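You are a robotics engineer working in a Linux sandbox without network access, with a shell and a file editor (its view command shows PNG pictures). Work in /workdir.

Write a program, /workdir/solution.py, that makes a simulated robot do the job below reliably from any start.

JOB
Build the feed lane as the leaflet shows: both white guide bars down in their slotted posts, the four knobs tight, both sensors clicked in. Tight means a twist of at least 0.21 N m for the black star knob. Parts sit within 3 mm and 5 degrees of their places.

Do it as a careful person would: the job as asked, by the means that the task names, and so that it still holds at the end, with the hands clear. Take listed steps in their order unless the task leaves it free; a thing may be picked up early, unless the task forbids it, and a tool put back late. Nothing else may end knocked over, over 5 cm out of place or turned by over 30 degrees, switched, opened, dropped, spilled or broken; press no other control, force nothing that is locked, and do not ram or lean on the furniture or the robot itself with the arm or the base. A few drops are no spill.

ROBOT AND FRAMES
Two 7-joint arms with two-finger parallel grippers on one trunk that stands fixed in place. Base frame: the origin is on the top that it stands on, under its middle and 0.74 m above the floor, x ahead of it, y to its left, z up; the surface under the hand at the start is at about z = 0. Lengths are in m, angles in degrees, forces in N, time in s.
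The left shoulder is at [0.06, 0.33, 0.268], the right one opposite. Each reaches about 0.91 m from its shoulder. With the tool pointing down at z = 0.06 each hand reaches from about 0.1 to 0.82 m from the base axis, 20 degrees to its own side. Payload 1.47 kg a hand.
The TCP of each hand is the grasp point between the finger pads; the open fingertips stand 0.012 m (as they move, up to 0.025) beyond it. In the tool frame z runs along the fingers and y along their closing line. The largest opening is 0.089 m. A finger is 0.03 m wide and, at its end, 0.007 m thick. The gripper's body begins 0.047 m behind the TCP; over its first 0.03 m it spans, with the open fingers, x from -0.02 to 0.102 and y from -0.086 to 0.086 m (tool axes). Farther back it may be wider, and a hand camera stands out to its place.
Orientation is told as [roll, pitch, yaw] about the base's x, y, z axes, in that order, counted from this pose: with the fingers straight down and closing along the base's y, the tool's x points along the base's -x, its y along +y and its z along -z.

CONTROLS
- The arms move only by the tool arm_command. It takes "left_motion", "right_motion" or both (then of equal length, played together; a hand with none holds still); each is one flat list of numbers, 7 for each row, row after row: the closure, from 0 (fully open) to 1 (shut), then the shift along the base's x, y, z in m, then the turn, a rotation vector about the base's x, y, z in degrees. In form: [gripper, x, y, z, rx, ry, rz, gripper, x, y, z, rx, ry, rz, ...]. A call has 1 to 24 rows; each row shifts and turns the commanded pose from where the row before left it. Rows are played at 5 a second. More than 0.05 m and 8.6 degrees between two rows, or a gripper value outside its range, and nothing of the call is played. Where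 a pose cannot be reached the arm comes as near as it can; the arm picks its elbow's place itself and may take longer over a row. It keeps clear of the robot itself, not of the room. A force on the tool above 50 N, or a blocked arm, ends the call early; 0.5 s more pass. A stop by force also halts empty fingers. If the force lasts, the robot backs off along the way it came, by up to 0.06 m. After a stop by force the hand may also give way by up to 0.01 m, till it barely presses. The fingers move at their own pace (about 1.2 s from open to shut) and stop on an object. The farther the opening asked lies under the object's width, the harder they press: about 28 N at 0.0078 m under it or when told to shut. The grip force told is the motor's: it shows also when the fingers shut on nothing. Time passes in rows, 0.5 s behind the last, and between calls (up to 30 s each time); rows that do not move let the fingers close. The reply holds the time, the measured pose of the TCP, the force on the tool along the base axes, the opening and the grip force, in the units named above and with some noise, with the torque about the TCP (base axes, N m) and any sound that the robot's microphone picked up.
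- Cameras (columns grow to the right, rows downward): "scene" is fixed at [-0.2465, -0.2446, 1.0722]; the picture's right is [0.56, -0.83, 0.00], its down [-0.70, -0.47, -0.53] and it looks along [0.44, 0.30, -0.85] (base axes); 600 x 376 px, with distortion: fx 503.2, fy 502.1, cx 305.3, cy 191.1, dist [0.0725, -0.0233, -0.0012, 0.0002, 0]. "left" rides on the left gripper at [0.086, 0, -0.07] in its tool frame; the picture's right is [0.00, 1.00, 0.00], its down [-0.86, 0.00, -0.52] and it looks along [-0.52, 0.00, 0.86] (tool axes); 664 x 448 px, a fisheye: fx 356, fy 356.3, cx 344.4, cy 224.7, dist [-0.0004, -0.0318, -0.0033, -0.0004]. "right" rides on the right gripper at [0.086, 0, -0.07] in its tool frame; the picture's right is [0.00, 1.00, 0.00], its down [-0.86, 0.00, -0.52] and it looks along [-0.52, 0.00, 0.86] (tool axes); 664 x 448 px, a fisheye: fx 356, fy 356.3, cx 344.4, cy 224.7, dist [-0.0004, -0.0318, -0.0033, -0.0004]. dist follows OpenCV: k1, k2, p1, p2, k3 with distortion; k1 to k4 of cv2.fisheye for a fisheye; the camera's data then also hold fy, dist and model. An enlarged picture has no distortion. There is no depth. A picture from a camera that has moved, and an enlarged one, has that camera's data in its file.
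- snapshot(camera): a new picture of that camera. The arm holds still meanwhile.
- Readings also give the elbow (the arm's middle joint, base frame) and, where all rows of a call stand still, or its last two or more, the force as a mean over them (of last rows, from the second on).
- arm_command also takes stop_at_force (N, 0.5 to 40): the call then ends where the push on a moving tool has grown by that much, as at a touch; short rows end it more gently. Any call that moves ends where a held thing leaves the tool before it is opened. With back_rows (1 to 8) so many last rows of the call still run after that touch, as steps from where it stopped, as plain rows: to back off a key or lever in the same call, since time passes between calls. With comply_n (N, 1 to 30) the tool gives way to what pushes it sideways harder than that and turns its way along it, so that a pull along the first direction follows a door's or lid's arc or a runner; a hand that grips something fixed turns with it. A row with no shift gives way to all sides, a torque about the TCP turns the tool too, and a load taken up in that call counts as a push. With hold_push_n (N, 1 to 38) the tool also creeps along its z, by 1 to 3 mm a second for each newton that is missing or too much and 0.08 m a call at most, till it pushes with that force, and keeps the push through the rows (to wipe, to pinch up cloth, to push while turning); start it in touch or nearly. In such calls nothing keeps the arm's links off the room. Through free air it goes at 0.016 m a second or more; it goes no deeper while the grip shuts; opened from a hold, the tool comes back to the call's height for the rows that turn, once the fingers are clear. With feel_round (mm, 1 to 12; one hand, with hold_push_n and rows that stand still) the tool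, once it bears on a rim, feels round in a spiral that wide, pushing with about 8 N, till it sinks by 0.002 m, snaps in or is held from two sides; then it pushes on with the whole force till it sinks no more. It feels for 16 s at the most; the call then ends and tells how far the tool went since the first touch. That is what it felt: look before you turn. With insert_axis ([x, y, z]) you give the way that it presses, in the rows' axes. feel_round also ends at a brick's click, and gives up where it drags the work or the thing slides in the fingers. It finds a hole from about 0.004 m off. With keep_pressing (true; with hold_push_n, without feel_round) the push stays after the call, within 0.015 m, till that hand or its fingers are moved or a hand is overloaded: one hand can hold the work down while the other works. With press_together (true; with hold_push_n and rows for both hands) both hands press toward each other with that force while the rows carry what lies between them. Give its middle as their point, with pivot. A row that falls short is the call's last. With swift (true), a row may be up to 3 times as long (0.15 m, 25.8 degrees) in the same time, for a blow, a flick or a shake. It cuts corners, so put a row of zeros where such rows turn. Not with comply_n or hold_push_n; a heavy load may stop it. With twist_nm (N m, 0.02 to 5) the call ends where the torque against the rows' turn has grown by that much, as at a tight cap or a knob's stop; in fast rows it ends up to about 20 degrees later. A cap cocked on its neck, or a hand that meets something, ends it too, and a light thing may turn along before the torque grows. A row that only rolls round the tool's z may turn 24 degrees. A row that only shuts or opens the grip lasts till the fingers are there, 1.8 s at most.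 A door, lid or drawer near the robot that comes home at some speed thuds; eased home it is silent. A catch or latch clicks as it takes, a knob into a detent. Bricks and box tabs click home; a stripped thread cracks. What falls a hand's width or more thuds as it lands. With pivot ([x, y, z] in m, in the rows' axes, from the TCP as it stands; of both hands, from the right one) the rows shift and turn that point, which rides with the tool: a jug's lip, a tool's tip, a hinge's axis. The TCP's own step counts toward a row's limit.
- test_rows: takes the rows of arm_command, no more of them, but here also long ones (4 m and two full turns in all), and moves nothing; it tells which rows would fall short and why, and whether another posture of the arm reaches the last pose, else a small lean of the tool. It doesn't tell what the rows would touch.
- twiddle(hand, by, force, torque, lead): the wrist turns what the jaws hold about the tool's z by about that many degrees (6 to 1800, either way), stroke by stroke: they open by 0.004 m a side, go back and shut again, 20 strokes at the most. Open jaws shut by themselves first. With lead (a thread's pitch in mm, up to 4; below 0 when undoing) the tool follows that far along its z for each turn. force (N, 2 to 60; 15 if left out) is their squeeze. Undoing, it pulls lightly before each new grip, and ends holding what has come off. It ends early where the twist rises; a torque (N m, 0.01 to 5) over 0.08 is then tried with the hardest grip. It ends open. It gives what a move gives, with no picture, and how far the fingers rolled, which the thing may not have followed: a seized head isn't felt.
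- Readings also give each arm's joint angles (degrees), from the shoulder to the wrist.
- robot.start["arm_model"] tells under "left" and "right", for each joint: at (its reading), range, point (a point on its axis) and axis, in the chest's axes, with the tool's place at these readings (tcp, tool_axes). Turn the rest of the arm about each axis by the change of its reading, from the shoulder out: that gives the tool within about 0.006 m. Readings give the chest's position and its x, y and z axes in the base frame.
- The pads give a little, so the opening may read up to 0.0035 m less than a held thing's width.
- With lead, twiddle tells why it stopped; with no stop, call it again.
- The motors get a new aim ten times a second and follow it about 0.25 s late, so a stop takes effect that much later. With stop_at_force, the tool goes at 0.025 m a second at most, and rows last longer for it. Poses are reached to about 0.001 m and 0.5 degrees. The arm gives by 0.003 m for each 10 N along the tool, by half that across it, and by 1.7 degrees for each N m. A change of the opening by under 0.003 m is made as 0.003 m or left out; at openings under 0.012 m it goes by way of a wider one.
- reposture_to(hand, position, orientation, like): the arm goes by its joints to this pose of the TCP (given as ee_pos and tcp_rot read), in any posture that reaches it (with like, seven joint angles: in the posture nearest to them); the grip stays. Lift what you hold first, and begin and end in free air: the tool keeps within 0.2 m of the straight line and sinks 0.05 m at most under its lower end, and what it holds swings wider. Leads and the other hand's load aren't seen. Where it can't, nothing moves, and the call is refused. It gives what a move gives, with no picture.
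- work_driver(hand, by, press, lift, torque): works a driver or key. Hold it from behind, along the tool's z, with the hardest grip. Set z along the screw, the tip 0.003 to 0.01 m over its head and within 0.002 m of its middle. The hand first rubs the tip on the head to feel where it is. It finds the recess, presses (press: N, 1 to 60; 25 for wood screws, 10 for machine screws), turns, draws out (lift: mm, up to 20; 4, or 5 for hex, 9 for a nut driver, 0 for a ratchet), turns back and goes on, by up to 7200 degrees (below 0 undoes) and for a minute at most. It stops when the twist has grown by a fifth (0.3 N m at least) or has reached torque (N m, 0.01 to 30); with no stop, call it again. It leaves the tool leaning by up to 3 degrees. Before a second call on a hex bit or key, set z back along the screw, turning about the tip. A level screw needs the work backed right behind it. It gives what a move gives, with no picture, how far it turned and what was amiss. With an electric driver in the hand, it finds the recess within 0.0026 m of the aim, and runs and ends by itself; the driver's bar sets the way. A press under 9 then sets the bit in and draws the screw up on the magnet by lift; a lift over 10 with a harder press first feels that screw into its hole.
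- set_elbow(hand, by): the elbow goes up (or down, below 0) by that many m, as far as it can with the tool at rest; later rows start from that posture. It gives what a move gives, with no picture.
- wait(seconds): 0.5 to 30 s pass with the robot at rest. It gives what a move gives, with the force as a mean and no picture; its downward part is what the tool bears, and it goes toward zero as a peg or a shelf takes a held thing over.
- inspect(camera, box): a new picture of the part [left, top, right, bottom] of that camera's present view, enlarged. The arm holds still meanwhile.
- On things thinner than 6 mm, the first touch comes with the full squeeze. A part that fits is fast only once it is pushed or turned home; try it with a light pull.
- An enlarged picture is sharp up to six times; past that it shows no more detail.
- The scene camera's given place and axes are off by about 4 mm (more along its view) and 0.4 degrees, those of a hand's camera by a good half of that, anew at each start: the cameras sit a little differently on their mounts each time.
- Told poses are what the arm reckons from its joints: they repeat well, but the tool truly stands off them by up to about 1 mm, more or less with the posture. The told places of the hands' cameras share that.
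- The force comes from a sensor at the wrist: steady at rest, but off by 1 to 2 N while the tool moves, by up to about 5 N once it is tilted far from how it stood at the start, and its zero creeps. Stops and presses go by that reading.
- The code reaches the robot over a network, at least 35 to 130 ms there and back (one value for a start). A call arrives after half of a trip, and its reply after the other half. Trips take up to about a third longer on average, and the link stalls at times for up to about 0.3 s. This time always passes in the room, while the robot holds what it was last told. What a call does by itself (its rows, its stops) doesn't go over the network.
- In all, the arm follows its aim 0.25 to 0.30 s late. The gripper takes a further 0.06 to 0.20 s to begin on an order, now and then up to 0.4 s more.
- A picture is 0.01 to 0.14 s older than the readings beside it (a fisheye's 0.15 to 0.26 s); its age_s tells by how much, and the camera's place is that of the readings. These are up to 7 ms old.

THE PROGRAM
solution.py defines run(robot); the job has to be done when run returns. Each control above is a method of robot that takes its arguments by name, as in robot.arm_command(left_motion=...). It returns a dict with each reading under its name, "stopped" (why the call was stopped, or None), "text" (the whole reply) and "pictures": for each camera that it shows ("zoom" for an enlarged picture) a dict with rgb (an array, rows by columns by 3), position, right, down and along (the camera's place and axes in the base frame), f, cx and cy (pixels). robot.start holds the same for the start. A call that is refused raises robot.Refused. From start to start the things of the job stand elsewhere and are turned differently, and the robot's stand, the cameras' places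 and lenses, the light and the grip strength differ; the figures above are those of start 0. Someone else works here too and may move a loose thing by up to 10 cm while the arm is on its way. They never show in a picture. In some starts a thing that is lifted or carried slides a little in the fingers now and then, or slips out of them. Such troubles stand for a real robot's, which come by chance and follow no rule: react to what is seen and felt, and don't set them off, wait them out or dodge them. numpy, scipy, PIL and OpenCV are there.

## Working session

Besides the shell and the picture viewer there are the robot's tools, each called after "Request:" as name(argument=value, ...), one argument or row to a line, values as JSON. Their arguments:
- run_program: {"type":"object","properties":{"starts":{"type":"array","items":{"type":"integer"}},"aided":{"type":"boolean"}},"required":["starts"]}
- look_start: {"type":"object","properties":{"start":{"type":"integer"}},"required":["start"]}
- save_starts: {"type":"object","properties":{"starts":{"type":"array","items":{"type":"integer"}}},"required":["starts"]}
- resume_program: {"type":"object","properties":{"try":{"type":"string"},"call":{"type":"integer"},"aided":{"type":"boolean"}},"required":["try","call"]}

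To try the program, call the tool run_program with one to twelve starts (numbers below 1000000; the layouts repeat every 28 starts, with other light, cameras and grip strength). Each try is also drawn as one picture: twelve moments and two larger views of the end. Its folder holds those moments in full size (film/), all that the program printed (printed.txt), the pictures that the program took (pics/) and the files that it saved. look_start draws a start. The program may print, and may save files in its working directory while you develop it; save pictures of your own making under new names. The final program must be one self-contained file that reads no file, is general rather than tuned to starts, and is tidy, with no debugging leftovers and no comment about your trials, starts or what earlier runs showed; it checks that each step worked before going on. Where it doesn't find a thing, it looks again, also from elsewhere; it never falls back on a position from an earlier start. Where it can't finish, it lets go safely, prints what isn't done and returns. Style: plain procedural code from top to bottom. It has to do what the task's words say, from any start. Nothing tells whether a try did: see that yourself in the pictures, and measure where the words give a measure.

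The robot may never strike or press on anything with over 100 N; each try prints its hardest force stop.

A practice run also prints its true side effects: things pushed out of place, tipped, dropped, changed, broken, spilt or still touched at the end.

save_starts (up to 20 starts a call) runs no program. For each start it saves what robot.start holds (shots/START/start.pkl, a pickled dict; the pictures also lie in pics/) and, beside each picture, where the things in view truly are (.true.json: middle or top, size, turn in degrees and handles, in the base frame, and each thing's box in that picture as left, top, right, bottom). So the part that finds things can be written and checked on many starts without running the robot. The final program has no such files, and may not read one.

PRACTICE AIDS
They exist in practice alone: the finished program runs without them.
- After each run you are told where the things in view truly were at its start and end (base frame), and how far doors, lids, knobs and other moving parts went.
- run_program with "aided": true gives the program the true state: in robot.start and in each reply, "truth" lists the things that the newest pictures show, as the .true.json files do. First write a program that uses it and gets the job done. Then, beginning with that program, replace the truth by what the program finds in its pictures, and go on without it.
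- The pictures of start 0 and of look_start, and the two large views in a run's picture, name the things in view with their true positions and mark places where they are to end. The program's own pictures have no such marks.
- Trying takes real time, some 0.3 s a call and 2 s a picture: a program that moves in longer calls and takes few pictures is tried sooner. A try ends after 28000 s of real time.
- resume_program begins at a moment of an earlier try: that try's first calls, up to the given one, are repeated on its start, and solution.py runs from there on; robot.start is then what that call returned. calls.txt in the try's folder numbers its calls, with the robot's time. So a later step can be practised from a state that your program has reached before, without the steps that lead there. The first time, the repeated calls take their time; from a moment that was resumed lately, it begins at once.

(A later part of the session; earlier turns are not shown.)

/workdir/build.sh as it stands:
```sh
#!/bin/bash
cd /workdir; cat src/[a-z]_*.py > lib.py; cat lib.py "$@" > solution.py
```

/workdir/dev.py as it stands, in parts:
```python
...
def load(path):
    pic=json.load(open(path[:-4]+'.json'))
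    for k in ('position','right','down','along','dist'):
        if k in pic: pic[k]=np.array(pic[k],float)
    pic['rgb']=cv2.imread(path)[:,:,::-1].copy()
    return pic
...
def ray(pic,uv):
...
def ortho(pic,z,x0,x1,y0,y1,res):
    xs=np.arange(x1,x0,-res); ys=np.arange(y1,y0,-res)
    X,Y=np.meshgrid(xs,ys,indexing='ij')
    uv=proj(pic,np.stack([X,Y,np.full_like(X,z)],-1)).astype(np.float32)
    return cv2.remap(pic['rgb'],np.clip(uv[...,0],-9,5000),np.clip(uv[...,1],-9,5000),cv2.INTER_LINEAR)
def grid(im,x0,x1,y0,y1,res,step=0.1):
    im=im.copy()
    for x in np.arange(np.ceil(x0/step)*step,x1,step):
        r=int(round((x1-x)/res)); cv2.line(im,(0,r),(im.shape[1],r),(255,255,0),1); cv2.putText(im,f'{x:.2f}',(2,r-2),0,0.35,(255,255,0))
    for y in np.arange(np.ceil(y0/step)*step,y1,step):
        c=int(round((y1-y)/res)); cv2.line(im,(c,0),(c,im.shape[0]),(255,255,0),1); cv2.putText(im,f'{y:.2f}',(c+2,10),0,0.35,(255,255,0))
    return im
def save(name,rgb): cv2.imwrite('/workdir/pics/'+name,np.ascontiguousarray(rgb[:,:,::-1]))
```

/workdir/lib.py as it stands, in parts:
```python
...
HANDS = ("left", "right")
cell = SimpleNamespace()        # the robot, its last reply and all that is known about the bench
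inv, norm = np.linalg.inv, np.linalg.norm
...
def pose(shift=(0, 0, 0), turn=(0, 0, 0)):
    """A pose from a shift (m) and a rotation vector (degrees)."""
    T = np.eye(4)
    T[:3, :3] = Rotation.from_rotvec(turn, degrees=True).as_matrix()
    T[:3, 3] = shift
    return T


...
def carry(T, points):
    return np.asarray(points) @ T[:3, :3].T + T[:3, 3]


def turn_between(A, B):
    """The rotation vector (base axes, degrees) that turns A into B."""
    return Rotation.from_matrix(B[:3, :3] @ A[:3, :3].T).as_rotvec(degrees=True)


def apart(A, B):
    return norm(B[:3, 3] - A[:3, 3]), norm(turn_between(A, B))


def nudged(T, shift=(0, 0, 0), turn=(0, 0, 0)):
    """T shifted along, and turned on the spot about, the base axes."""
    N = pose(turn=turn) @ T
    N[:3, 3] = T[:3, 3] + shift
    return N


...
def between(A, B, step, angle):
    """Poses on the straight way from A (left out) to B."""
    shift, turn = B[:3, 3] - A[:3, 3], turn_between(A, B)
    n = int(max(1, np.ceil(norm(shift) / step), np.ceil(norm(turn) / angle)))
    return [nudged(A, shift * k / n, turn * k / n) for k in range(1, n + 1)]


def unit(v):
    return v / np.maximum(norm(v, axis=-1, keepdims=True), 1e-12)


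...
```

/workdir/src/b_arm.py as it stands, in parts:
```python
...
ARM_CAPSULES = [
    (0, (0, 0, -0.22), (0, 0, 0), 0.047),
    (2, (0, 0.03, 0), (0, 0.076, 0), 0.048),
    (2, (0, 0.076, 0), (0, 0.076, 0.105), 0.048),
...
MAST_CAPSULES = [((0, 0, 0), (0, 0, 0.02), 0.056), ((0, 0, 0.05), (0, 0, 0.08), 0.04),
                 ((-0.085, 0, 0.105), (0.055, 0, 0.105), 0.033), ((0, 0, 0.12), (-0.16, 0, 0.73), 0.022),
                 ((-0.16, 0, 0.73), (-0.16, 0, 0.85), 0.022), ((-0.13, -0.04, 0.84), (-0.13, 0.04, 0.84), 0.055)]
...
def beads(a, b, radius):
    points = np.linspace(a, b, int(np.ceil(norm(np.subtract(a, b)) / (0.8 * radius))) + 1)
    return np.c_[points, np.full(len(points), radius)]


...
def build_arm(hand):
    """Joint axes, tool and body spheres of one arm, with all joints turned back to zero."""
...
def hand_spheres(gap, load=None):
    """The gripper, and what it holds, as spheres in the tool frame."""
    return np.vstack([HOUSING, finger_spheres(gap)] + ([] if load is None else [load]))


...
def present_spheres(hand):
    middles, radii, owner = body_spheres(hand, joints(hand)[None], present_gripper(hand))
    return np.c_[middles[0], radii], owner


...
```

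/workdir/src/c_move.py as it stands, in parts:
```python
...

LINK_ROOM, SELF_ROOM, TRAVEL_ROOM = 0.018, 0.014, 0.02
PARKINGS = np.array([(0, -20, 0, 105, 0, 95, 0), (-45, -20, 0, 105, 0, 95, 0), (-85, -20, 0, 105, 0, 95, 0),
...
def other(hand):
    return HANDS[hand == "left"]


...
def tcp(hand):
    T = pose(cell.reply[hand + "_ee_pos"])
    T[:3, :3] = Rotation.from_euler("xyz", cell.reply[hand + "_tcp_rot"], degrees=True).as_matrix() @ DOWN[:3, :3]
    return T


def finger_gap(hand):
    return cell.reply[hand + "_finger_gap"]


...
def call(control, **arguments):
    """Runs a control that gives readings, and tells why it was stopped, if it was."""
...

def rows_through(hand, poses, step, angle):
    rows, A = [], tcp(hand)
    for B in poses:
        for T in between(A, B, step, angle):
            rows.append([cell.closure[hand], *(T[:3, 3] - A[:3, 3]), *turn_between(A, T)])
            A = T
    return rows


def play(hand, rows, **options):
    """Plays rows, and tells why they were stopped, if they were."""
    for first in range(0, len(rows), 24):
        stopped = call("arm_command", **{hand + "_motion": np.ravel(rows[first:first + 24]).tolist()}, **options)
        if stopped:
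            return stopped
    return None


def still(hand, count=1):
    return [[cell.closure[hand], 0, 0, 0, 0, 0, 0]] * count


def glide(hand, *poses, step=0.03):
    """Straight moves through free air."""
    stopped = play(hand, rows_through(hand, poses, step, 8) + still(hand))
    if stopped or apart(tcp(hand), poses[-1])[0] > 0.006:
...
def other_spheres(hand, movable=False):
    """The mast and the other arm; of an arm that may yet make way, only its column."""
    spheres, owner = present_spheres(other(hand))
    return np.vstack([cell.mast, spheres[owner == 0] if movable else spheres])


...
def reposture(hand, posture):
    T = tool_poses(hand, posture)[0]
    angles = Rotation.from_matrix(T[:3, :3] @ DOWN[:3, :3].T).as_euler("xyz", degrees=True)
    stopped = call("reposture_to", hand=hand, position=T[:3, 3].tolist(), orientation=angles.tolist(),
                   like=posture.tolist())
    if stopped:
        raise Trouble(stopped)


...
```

View /workdir/pics/m1.png

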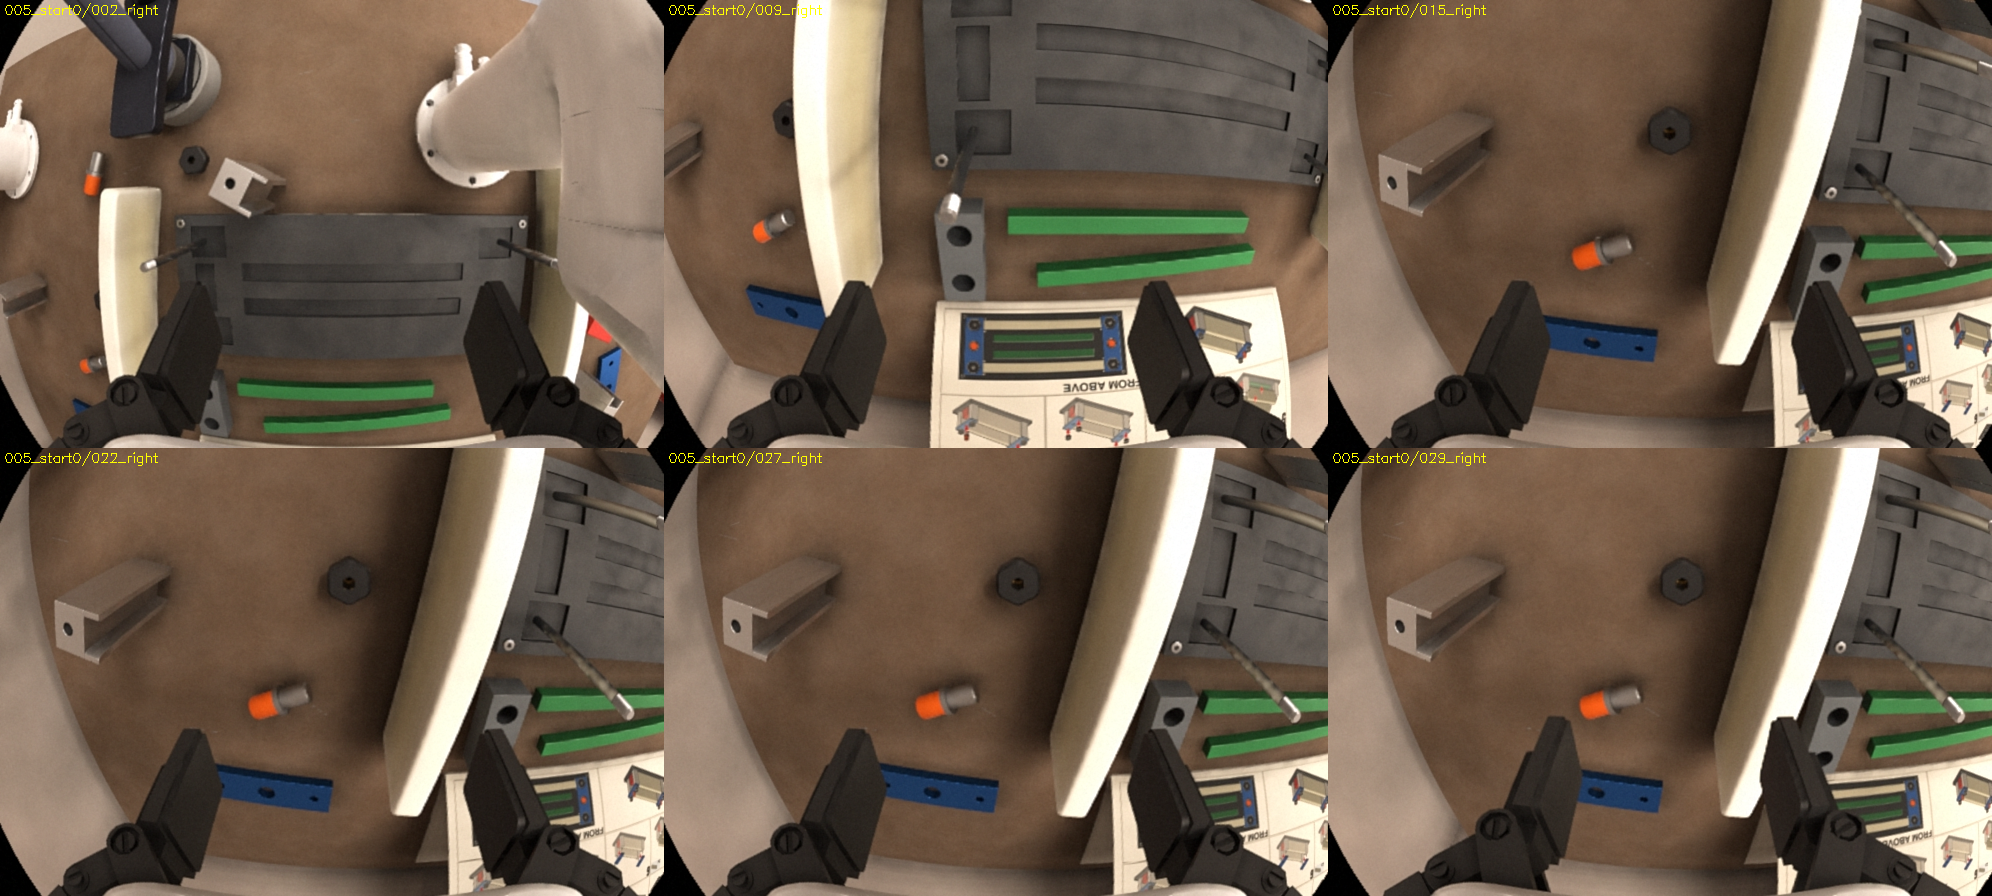

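View /workdir/pics/m2.png

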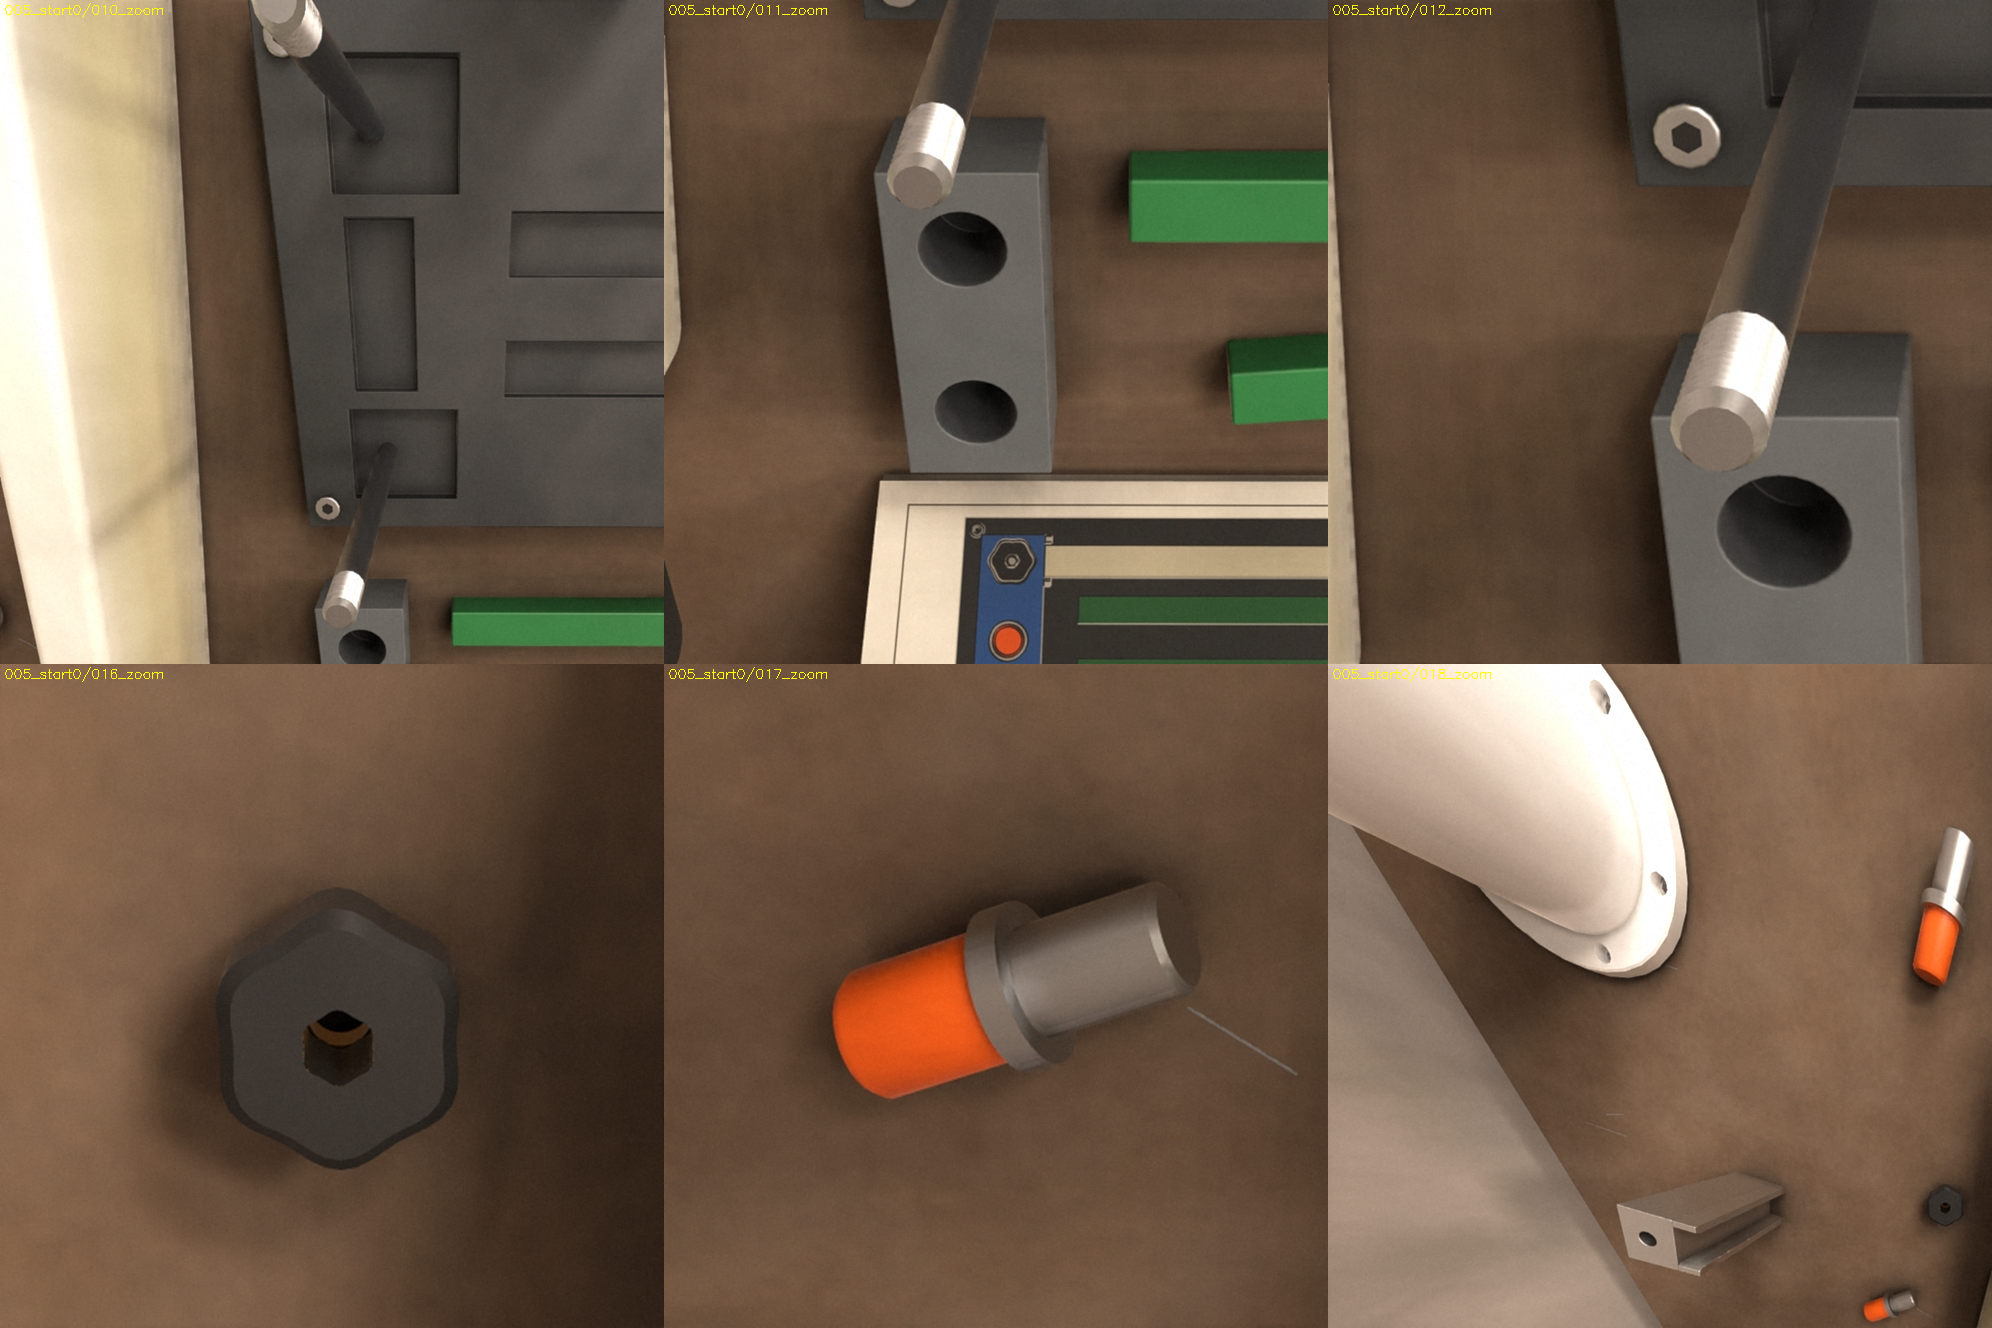

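View /workdir/pics/m3.png

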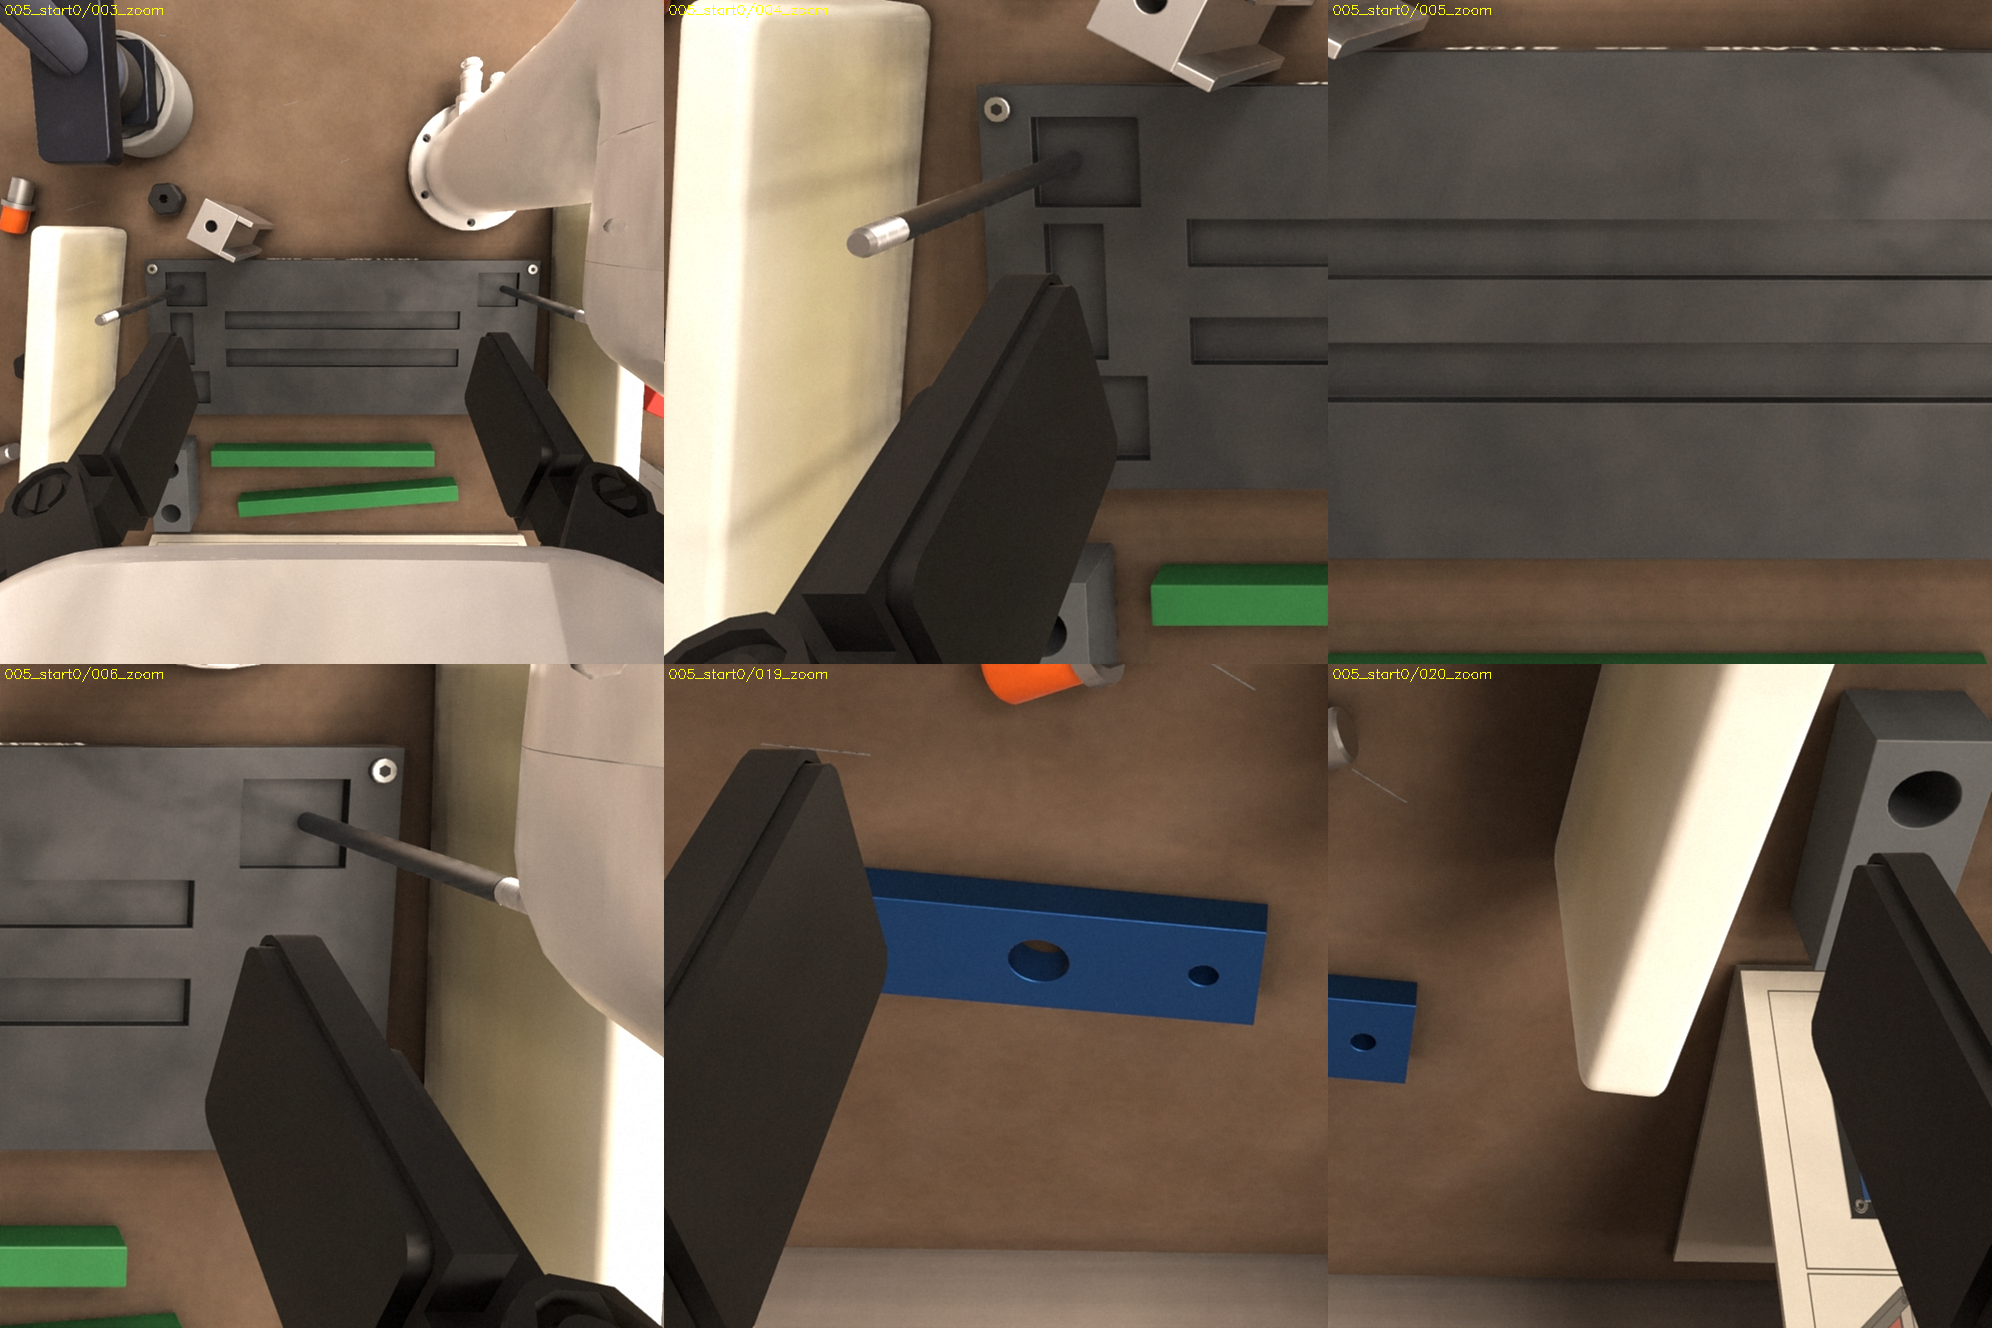

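```bash
cd /workdir; cat > tri.py <<'E'
from dev import *
P='runs/005_start0/pics/'
def tri(obs):
    A=np.zeros((3,3));b=np.zeros(3); R=[]
    for n,uv in obs:
        p=load(P+n+'.png'); v=ray(p,np.array(uv,float)); M=np.eye(3)-np.outer(v,v); A+=M; b+=M@p['position']; R.append((M,p['position']))
    X=np.linalg.solve(A,b); return X.round(4),[round(1000*np.linalg.norm(M@(X-c)),2) for M,c in R]
print('screw',tri([('012_zoom',(1686-1328,136)),('010_zoom',(327,508)),('015_right',(1831-1328,192))]))
print('tip',tri([('012_zoom',(1716-1328,439)),('010_zoom',(339,615)),('015_right',(1953-1328,261))]))
print('tip2',tri([('004_zoom',(860-664,244)),('010_zoom',(287,5))]))
print('screw2',tri([('004_zoom',(996-664,109)),('010_zoom',(279,41))]))
print('holder hole',tri([('011_zoom',(962-664,248)),('020_zoom',(1925-1328,799-664))]))
p=load(P+'009_right.png'); print(p['position'])
z=0.014
im=ortho(load(P+'010_zoom.png'),z,0.15,0.34,-0.02,0.12,0.0002)
im=np.clip(im.astype(float)*2,0,255).astype(np.uint8)
a=grid(im,0.15,0.34,-0.02,0.12,0.0002,0.02)
im=ortho(load(P+'006_zoom.png'),z,0.15,0.34,0.28,0.42,0.0002)
im=np.clip(im.astype(float)*1.6,0,255).astype(np.uint8)
b=grid(im,0.15,0.34,0.28,0.42,0.0002,0.02)
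save('o1.png',np.hstack([b,a]))
E
python3 tri.py
```

```text
screw (array([0.3084, 0.0094, 0.0162]), [np.float64(0.3), np.float64(0.13), np.float64(0.36)])
tip (array([0.2872, 0.0349, 0.1418]), [np.float64(0.28), np.float64(0.21), np.float64(0.11)])
tip2 (array([0.1834, 0.0357, 0.1423]), [np.float64(1.26), np.float64(1.26)])
screw2 (array([0.1627, 0.0085, 0.0156]), [np.float64(1.03), np.float64(1.03)])
holder hole (array([0.3704, 0.0205, 0.0271]), [np.float64(0.26), np.float64(0.26)])
[0.2134 0.061  0.2706]
```

View /workdir/pics/o1.png

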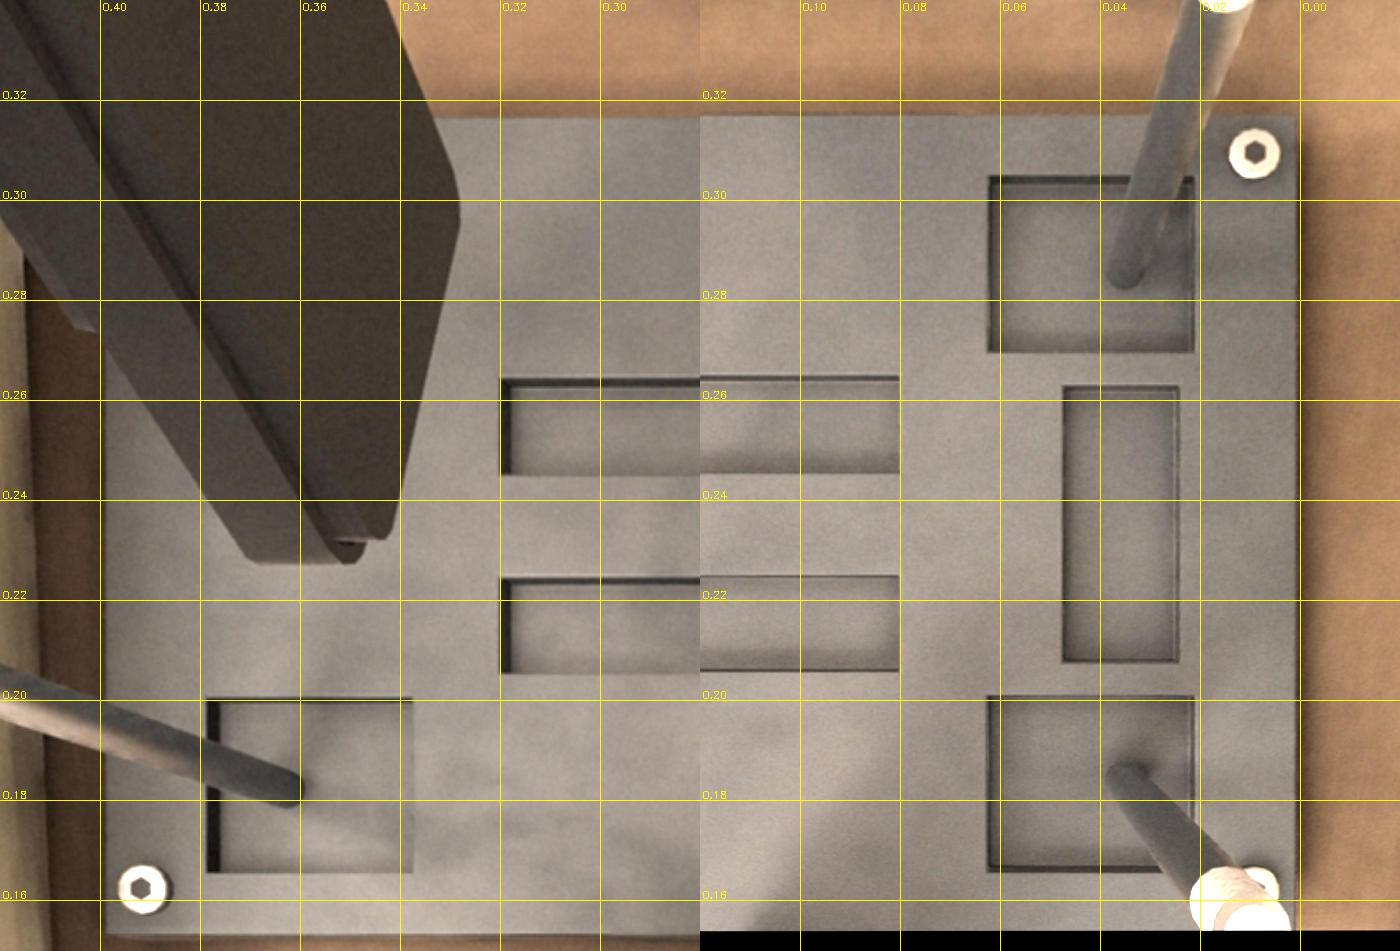

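```bash
cd /workdir
python3 - <<'E'
import re
s=open('src/b_arm.py').read()
s=s.replace("""    (0, (0, 0, -0.22), (0, 0, 0), 0.047),
""","""    (0, (0, 0, -0.22), (0, 0, 0), 0.05),
""")
open('src/b_arm.py','w').write(s)
s=open('src/c_move.py').read()
s=s.replace("LINK_ROOM, SELF_ROOM, TRAVEL_ROOM = 0.018, 0.014, 0.02","LINK_ROOM, SELF_ROOM, TRAVEL_ROOM = 0.018, 0.02, 0.02")
old=s[s.index("def rows_through"):s.index("def still")]
new='''def rows_through(hand, poses, step, angle):
    rows, A = [], cell.aim[hand]
    for B in poses:
        for T in between(A, B, step, angle):
            rows.append([cell.closure[hand], *(T[:3, 3] - A[:3, 3]), *turn_between(A, T)])
            A = T
    return rows


def play(hand, rows, **options):
    """Plays rows, keeps track of the commanded pose, and tells why they were stopped, if they were."""
    for first in range(0, len(rows), 24):
        batch, aim = np.array(rows[first:first + 24]), cell.aim[hand]
        stopped = call("arm_command", **{hand + "_motion": batch.ravel().tolist()}, **options)
        for row in batch:
            aim = nudged(aim, row[1:4], row[4:])
        now = tcp(hand)
        trust = 0.75 if not stopped and apart(aim, now)[0] < 0.0015 and "hold_push_n" not in options else 0
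        cell.aim[hand] = nudged(now, trust * (aim[:3, 3] - now[:3, 3]), trust * turn_between(now, aim))
        if stopped:
            return stopped
    return None


'''
s=s.replace(old,new)
s=s.replace('''                   like=posture.tolist())
    if stopped:''','''                   like=posture.tolist())
    cell.aim[hand] = tcp(hand) if stopped else T
    if stopped:''')
s=s.replace('''    spheres, owner = present_spheres(other(hand))
    return''','''    spheres, owner = present_spheres(other(hand))
    spheres[:, 3] += 0.008
    return''')
open('src/c_move.py','w').write(s)
E
cat > src/d_models.py <<'E'


# ------------------------------------------------------------------ the things' shapes

def rectangle(x, y, half_x, half_y):
    return np.array([(-1, -1), (1, -1), (1, 1), (-1, 1)]) * (half_x, half_y) + (x, y)


def circle(x, y, radius, lobes=0.0):
    angles = np.linspace(0, 2 * np.pi, 36, endpoint=False)
    return (radius + lobes * np.cos(6 * angles))[:, None] * np.c_[np.cos(angles), np.sin(angles)] + (x, y)


def edge(a, b):
    """Samples along an edge: place, step to the next sample, and a normal that stays zero
    for an edge which is seen from every side."""
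    count = int(np.ceil(norm(np.subtract(b, a)) / 0.002))
    step = np.subtract(b, a) / count
    return np.c_[a + (np.arange(count)[:, None] + 0.5) * step, np.tile(step, (count, 1)), np.zeros((count, 3))]


def rim(outline, z):
    return np.vstack([edge((*a, z), (*b, z)) for a, b in zip(outline, np.roll(outline, -1, axis=0))])


def uprights(outline, low, high):
    return np.vstack([edge((*corner, low), (*corner, high)) for corner in outline])


def flanks(x, y, radius, low, high):
    """The two lines that outline a cylinder; they are moved out to its sides for each view."""
    lines = [edge((x, y, low), (x, y, high)) for _ in range(2)]
    lines[0][:, 6], lines[1][:, 6] = radius, -radius
    return np.vstack(lines)


def prism(outline, low, high):
    """A convex solid as planes (normal, offset), slightly shrunk so as not to hide its own edges."""
    normals = unit((np.roll(outline, -1, axis=0) - outline) @ [[0, -1], [1, 0]])
    planes = np.c_[normals, np.zeros(len(outline)), (normals * outline).sum(axis=1)]
    return np.vstack([planes, (0, 0, 1, high), (0, 0, -1, -low)]) - (0, 0, 0, 0.0001)


def cuboid(half):
    outline = rectangle(0, 0, *half[:2])
    return [rim(outline, half[2]), rim(outline, -half[2]), uprights(outline, -half[2], half[2])], \
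           [prism(outline, -half[2], half[2])]


def shape(half, colour, edges, solids, rests=((0, 0, 0),)):
    return SimpleNamespace(half=np.array(half), colour=colour, edges=np.vstack(edges), solids=solids, rests=rests)


PLATE_TOP, POCKET_FLOOR, STUD_TOP = 0.014, 0.010, 0.141
CORNERS = rectangle(0, 0, 1, 1)
STUDS = CORNERS * (0.052, 0.165)


def plate_shape(d):
    outline = rectangle(0, 0, d["w"], d["l"])
    pockets = [rectangle(*c, d["pw"], d["pl"]) for c in CORNERS * (d["px"], d["py"])]
    pockets += [rectangle(x, 0, d["gw"], d["gl"]) for x in (-d["gx"], d["gx"])] + [rectangle(0, -d["by"], d["bw"], d["bl"])]
    edges = [rim(o, d["top"]) for o in pockets + [outline]]
    edges += [rim(circle(*c, d["sr"]), d["sz"]) for c in CORNERS * (d["sx"], d["sy"])]
    studs = CORNERS * (d["tx"], d["ty"])
    edges += [e for c in studs for e in (rim(circle(*c, d["tr"]), d["tz"]), flanks(*c, d["rr"], 0.1, d["tz"] - 0.001))]
    return shape((d["w"], d["l"], d["top"]), "dark", edges, [prism(circle(*c, 0.0038)[::3], 0, d["tz"] - 0.001) for c in studs])


PLATE_DIMS = dict(w=0.0825, l=0.2, top=0.014, pw=0.0177, pl=0.0207, px=0.052, py=0.159, gx=0.02, gw=0.0097, gl=0.1207,
                  by=0.165, bw=0.0277, bl=0.0117, sx=0.074, sy=0.192, sr=0.005, sz=0.0155, tx=0.052, ty=0.165, tr=0.003, rr=0.004, tz=0.141)
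PLATE = plate_shape(PLATE_DIMS)
E
cat > src/e_see.py <<'E'


# ------------------------------------------------------------------ pictures

def read_picture(hand, data):
    told = np.eye(4)
    told[:3] = np.array([data["right"], data["down"], data["along"], data["position"]], float).T
    spheres = np.vstack([cell.mast] + [present_spheres(h)[0] for h in HANDS])
    return SimpleNamespace(hand=hand, rgb=np.asarray(data["rgb"], np.float32), pose=told @ cell.mount[hand],
                           f=np.array([data["f"], data.get("fy", data["f"])]), middle=np.array([data["cx"], data["cy"]]),
                           fisheye=data.get("dist"), robot=robot_mask, spheres=spheres, slopes=None, colours=None)


def project(picture, points):
    local = (np.asarray(points) - picture.pose[:3, 3]) @ picture.pose[:3, :3]
    if picture.fisheye is None:
        return local[..., :2] / np.maximum(local[..., 2:], 1e-3) * picture.f + picture.middle
    off = norm(local[..., :2], axis=-1, keepdims=True) + 1e-12
    angle = np.arctan2(off, local[..., 2:])
    bent = np.where(angle < 1.2, angle * np.polyval([*picture.fisheye[::-1], 1], angle ** 2), 9)
    return local[..., :2] / off * bent * picture.f + picture.middle


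def sample(image, pixels):
    """The image at pixels (rows x columns x 2); zero outside it."""
    return cv2.remap(image, np.clip(pixels, -9, 9999).astype(np.float32), None, cv2.INTER_LINEAR)


def behind_solid(points, eye, planes):
    """Which points a convex solid hides from the eye."""
    here, there = points @ planes[:, :3].T - planes[:, 3], planes[:, :3] @ eye - planes[:, 3]
    crossing = here / np.where(here == there, 1e-12, here - there)
    enter = np.where(here > 0, np.where(there > 0, 9, crossing), 0).max(axis=1)
    return enter < np.where((here <= 0) & (there > 0), crossing, 1).min(axis=1)


def behind_spheres(points, eye, spheres):
    spheres = spheres[norm(spheres[:, :3] - eye, axis=1) > spheres[:, 3] + 0.014]
    rays, toward = points - eye, spheres[:, :3] - eye
    along = np.clip(unit(rays) @ toward.T, 0, norm(rays, axis=1, keepdims=True))
    return ((toward ** 2).sum(axis=1) - 2 * along * (unit(rays) @ toward.T) + along ** 2 < spheres[:, 3] ** 2).any(axis=1)


def hidden(points, eye, things):
    """Which points the things, each a (shape, pose), hide from the eye."""
    mask = np.zeros(len(points), bool)
    for form, T in things:
        near = norm(np.cross(unit(points - eye), T[:3, 3] - eye), axis=1) < norm(form.half) + 0.04
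        for planes in form.solids if near.any() else ():
            mask[near] |= behind_solid(carry(inv(T), points[near]), carry(inv(T), eye), planes)
    return mask


def visible_edges(picture, form, T, things):
    """Places and steps, in the shape's frame, of the edge samples that the picture can show."""
    eye = picture.pose[:3, 3]
    points, steps, radii = form.edges[:, :3], form.edges[:, 3:6], form.edges[:, 6:7]
    points = points + radii * unit(np.cross(steps, carry(inv(T), eye) - points))
    pixels = project(picture, carry(T, points))
    keep = ((pixels > 4) & (pixels < np.array(picture.rgb.shape[1::-1]) - 5)).all(axis=1)
    placed = carry(T, points[keep])
    keep[keep] = ~(behind_spheres(placed, eye, picture.spheres) | hidden(placed, eye, [(form, T), *things]))
    return points[keep], steps[keep]


def edge_candidates(picture, pixels, normals, reach):
    """Offsets (pixels) and strengths of the clearest brightness or colour steps across each sample."""
    if picture.slopes is None:
        smooth = cv2.GaussianBlur(picture.rgb, (0, 0), 1.0)
        picture.slopes = [cv2.Sobel(smooth, -1, *d, scale=1 / 8) for d in ((1, 0), (0, 1))] + [smooth.mean(axis=2)]
    offsets = np.arange(-reach, reach + 1.0)
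    gx, gy, level = (sample(image, pixels[:, None] + offsets[:, None] * normals[:, None]) for image in picture.slopes)
    nx, ny = normals[:, None, None, 0], normals[:, None, None, 1]
    across, along = norm(gx * nx + gy * ny, axis=2), norm(gy * nx - gx * ny, axis=2)
    before, here, after = across[:, :-2], across[:, 1:-1], across[:, 2:]
    contrast = (np.maximum(across - along - 0.5, 0) / (level + 25))[:, 1:-1] * (here > before) * (here >= after)
    where = offsets[1:-1] + np.clip((before - after) / np.minimum(2 * (before - 2 * here + after), -1e-6), -1, 1)
    best = np.argsort(-contrast, axis=1)[:, :4]
    contrast = np.take_along_axis(contrast, best, axis=1)
    return np.take_along_axis(where, best, axis=1), contrast / (contrast + 0.03)


def measure(form, pictures, place, values, spread, reach, things):
    """For each visible edge sample: how it moves with the values, where steps lie near it (both
    in m), their strengths, the sample's weight and the size of a pixel there."""
    rows = []
    for picture in pictures:
        T = place(values, picture)
        points, steps = visible_edges(picture, form, T, things)
        if not len(points):
            continue
        pixels = project(picture, carry(T, points))
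        tangents = project(picture, carry(T, points + steps)) - pixels
        normals = unit(tangents) @ [[0, 1], [-1, 0]]
        grain = norm(carry(T, points) - picture.pose[:3, 3], axis=1) / picture.f[0]
        moves = [((project(picture, carry(place(values + d, picture), points)) - pixels) * normals).sum(axis=1)
                 for d in 0.01 * np.diag(spread)]
        where, strength = edge_candidates(picture, pixels, normals, int(min(reach / np.median(grain), 70)) + 4)
        rows.append((100 * np.transpose(moves) * grain[:, None], where * grain[:, None], strength,
                     np.minimum(norm(tangents, axis=1) / 5, 1), grain))
    return [np.concatenate(column) for column in zip(*rows)]


def fit_edges(form, pictures, place, spread, reach, things=(), starts=24):
    """Fits values, expected near zero within `spread`, so that the shape at place(values, picture)
    lies on the edges in the pictures. Also tells what share of its visible edges is borne out."""
    spread = np.array(spread, float)
    values, support = np.zeros(len(spread)), 0.0
    for reach, starts in ((reach, starts), (reach / 4, 1), (0.0005, 1)):
        seen = measure(form, pictures, place, values, spread, reach, things)
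        if not seen or seen[3].sum() < 4:
            return values, 0.0
        moves, where, strength, weight, grain = seen
        finest = np.maximum(0.7 * grain, 0.00015)
        trust = weight * min(0.3, 60 / weight.sum())
        guesses = cell.rng.normal(size=(starts, len(spread))) * (np.arange(starts) > 0)[:, None]
        for width in np.geomspace(reach / 4, 0.0001, 10):
            width = np.maximum(width, finest)
            misses = where - (guesses @ moves.T)[..., None]
            match = strength * np.exp(-0.5 * (misses / width[:, None]) ** 2)
            share = match / (match.sum(axis=2, keepdims=True) + 0.25) * (trust / width ** 2)[:, None]
            stiffness = (moves.T * share.sum(axis=2)[:, None]) @ moves + np.eye(len(spread))
            pull = (share * misses).sum(axis=2) @ moves - guesses - values / spread
            guesses = guesses + np.linalg.solve(stiffness, pull[..., None])[..., 0]
        supports = match.max(axis=2) @ weight / weight.sum()
        best = np.argmax(supports - 0.002 * ((guesses + values / spread) ** 2).sum(axis=1))
        values, support = values + guesses[best] * spread, supports[best]
    return values, support
E
sed -i 's/ robot=robot_mask,//' src/e_see.py
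cat > src/z_tmp.py <<'E'


def present_gripper(hand):
    return hand_spheres(finger_gap(hand))
def obstacles():
    return cell.fixed
def setup(robot):
    cell.robot, cell.reply, cell.rng = robot, robot.start, np.random.default_rng(0)
    cell.arms = {hand: build_arm(hand) for hand in HANDS}
    cell.mast = np.vstack([beads(*c) for c in MAST_CAPSULES])
    cell.closure = {hand: 0.0 for hand in HANDS}
    cell.held = {hand: None for hand in HANDS}
    cell.aim = {hand: tcp(hand) for hand in HANDS}
    cell.mount = {hand: np.eye(4) for hand in HANDS}
    cell.wall_x, cell.wall_y = 0.69, -0.5
    cell.fixed=[]
E
./build.sh; cat runs/005_start0/pics/010_zoom.json; cat runs/005_start0/pics/009_right.json; python3 -c "
import pickle
d=pickle.load(open('shots/0/start.pkl','rb')); print({k:(v if k!='rgb' else 0) for k,v in d['pictures']['left'].items()})"
```

```text
{"position": [0.2134, 0.061, 0.2706], "right": [-0.0014, 1.0, -0.001], "down": [0.8586, 0.0017, 0.5128], "along": [0.5128, -0.0002, -0.8586], "f": 652.4, "cx": 452.5, "cy": 627.3, "age_s": 0.213}{"position": [0.2134, 0.061, 0.2706], "right": [-0.0013, 1.0, -0.0009], "down": [0.8585, 0.0016, 0.5128], "along": [0.5128, -0.0002, -0.8585], "f": 356.0, "cx": 344.4, "cy": 224.7, "fy": 356.3, "dist": [-0.0004, -0.0318, -0.0033, -0.0004], "model": "fisheye", "age_s": 0.229}{'position': array([-0.019 ,  0.7306,  0.3879]), 'right': array([-2.0e-04,  1.0e+00, -1.3e-03]), 'down': array([8.560e-01, 8.000e-04, 5.169e-01]), 'along': array([ 0.5169, -0.0011, -0.856 ]), 'f': 356.0, 'cx': 344.4, 'cy': 224.7, 'fy': 356.3, 'dist': array([-0.0004, -0.0318, -0.0033, -0.0004]), 'model': 'fisheye', 'age_s': 0.226, 'rgb': 0}
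```

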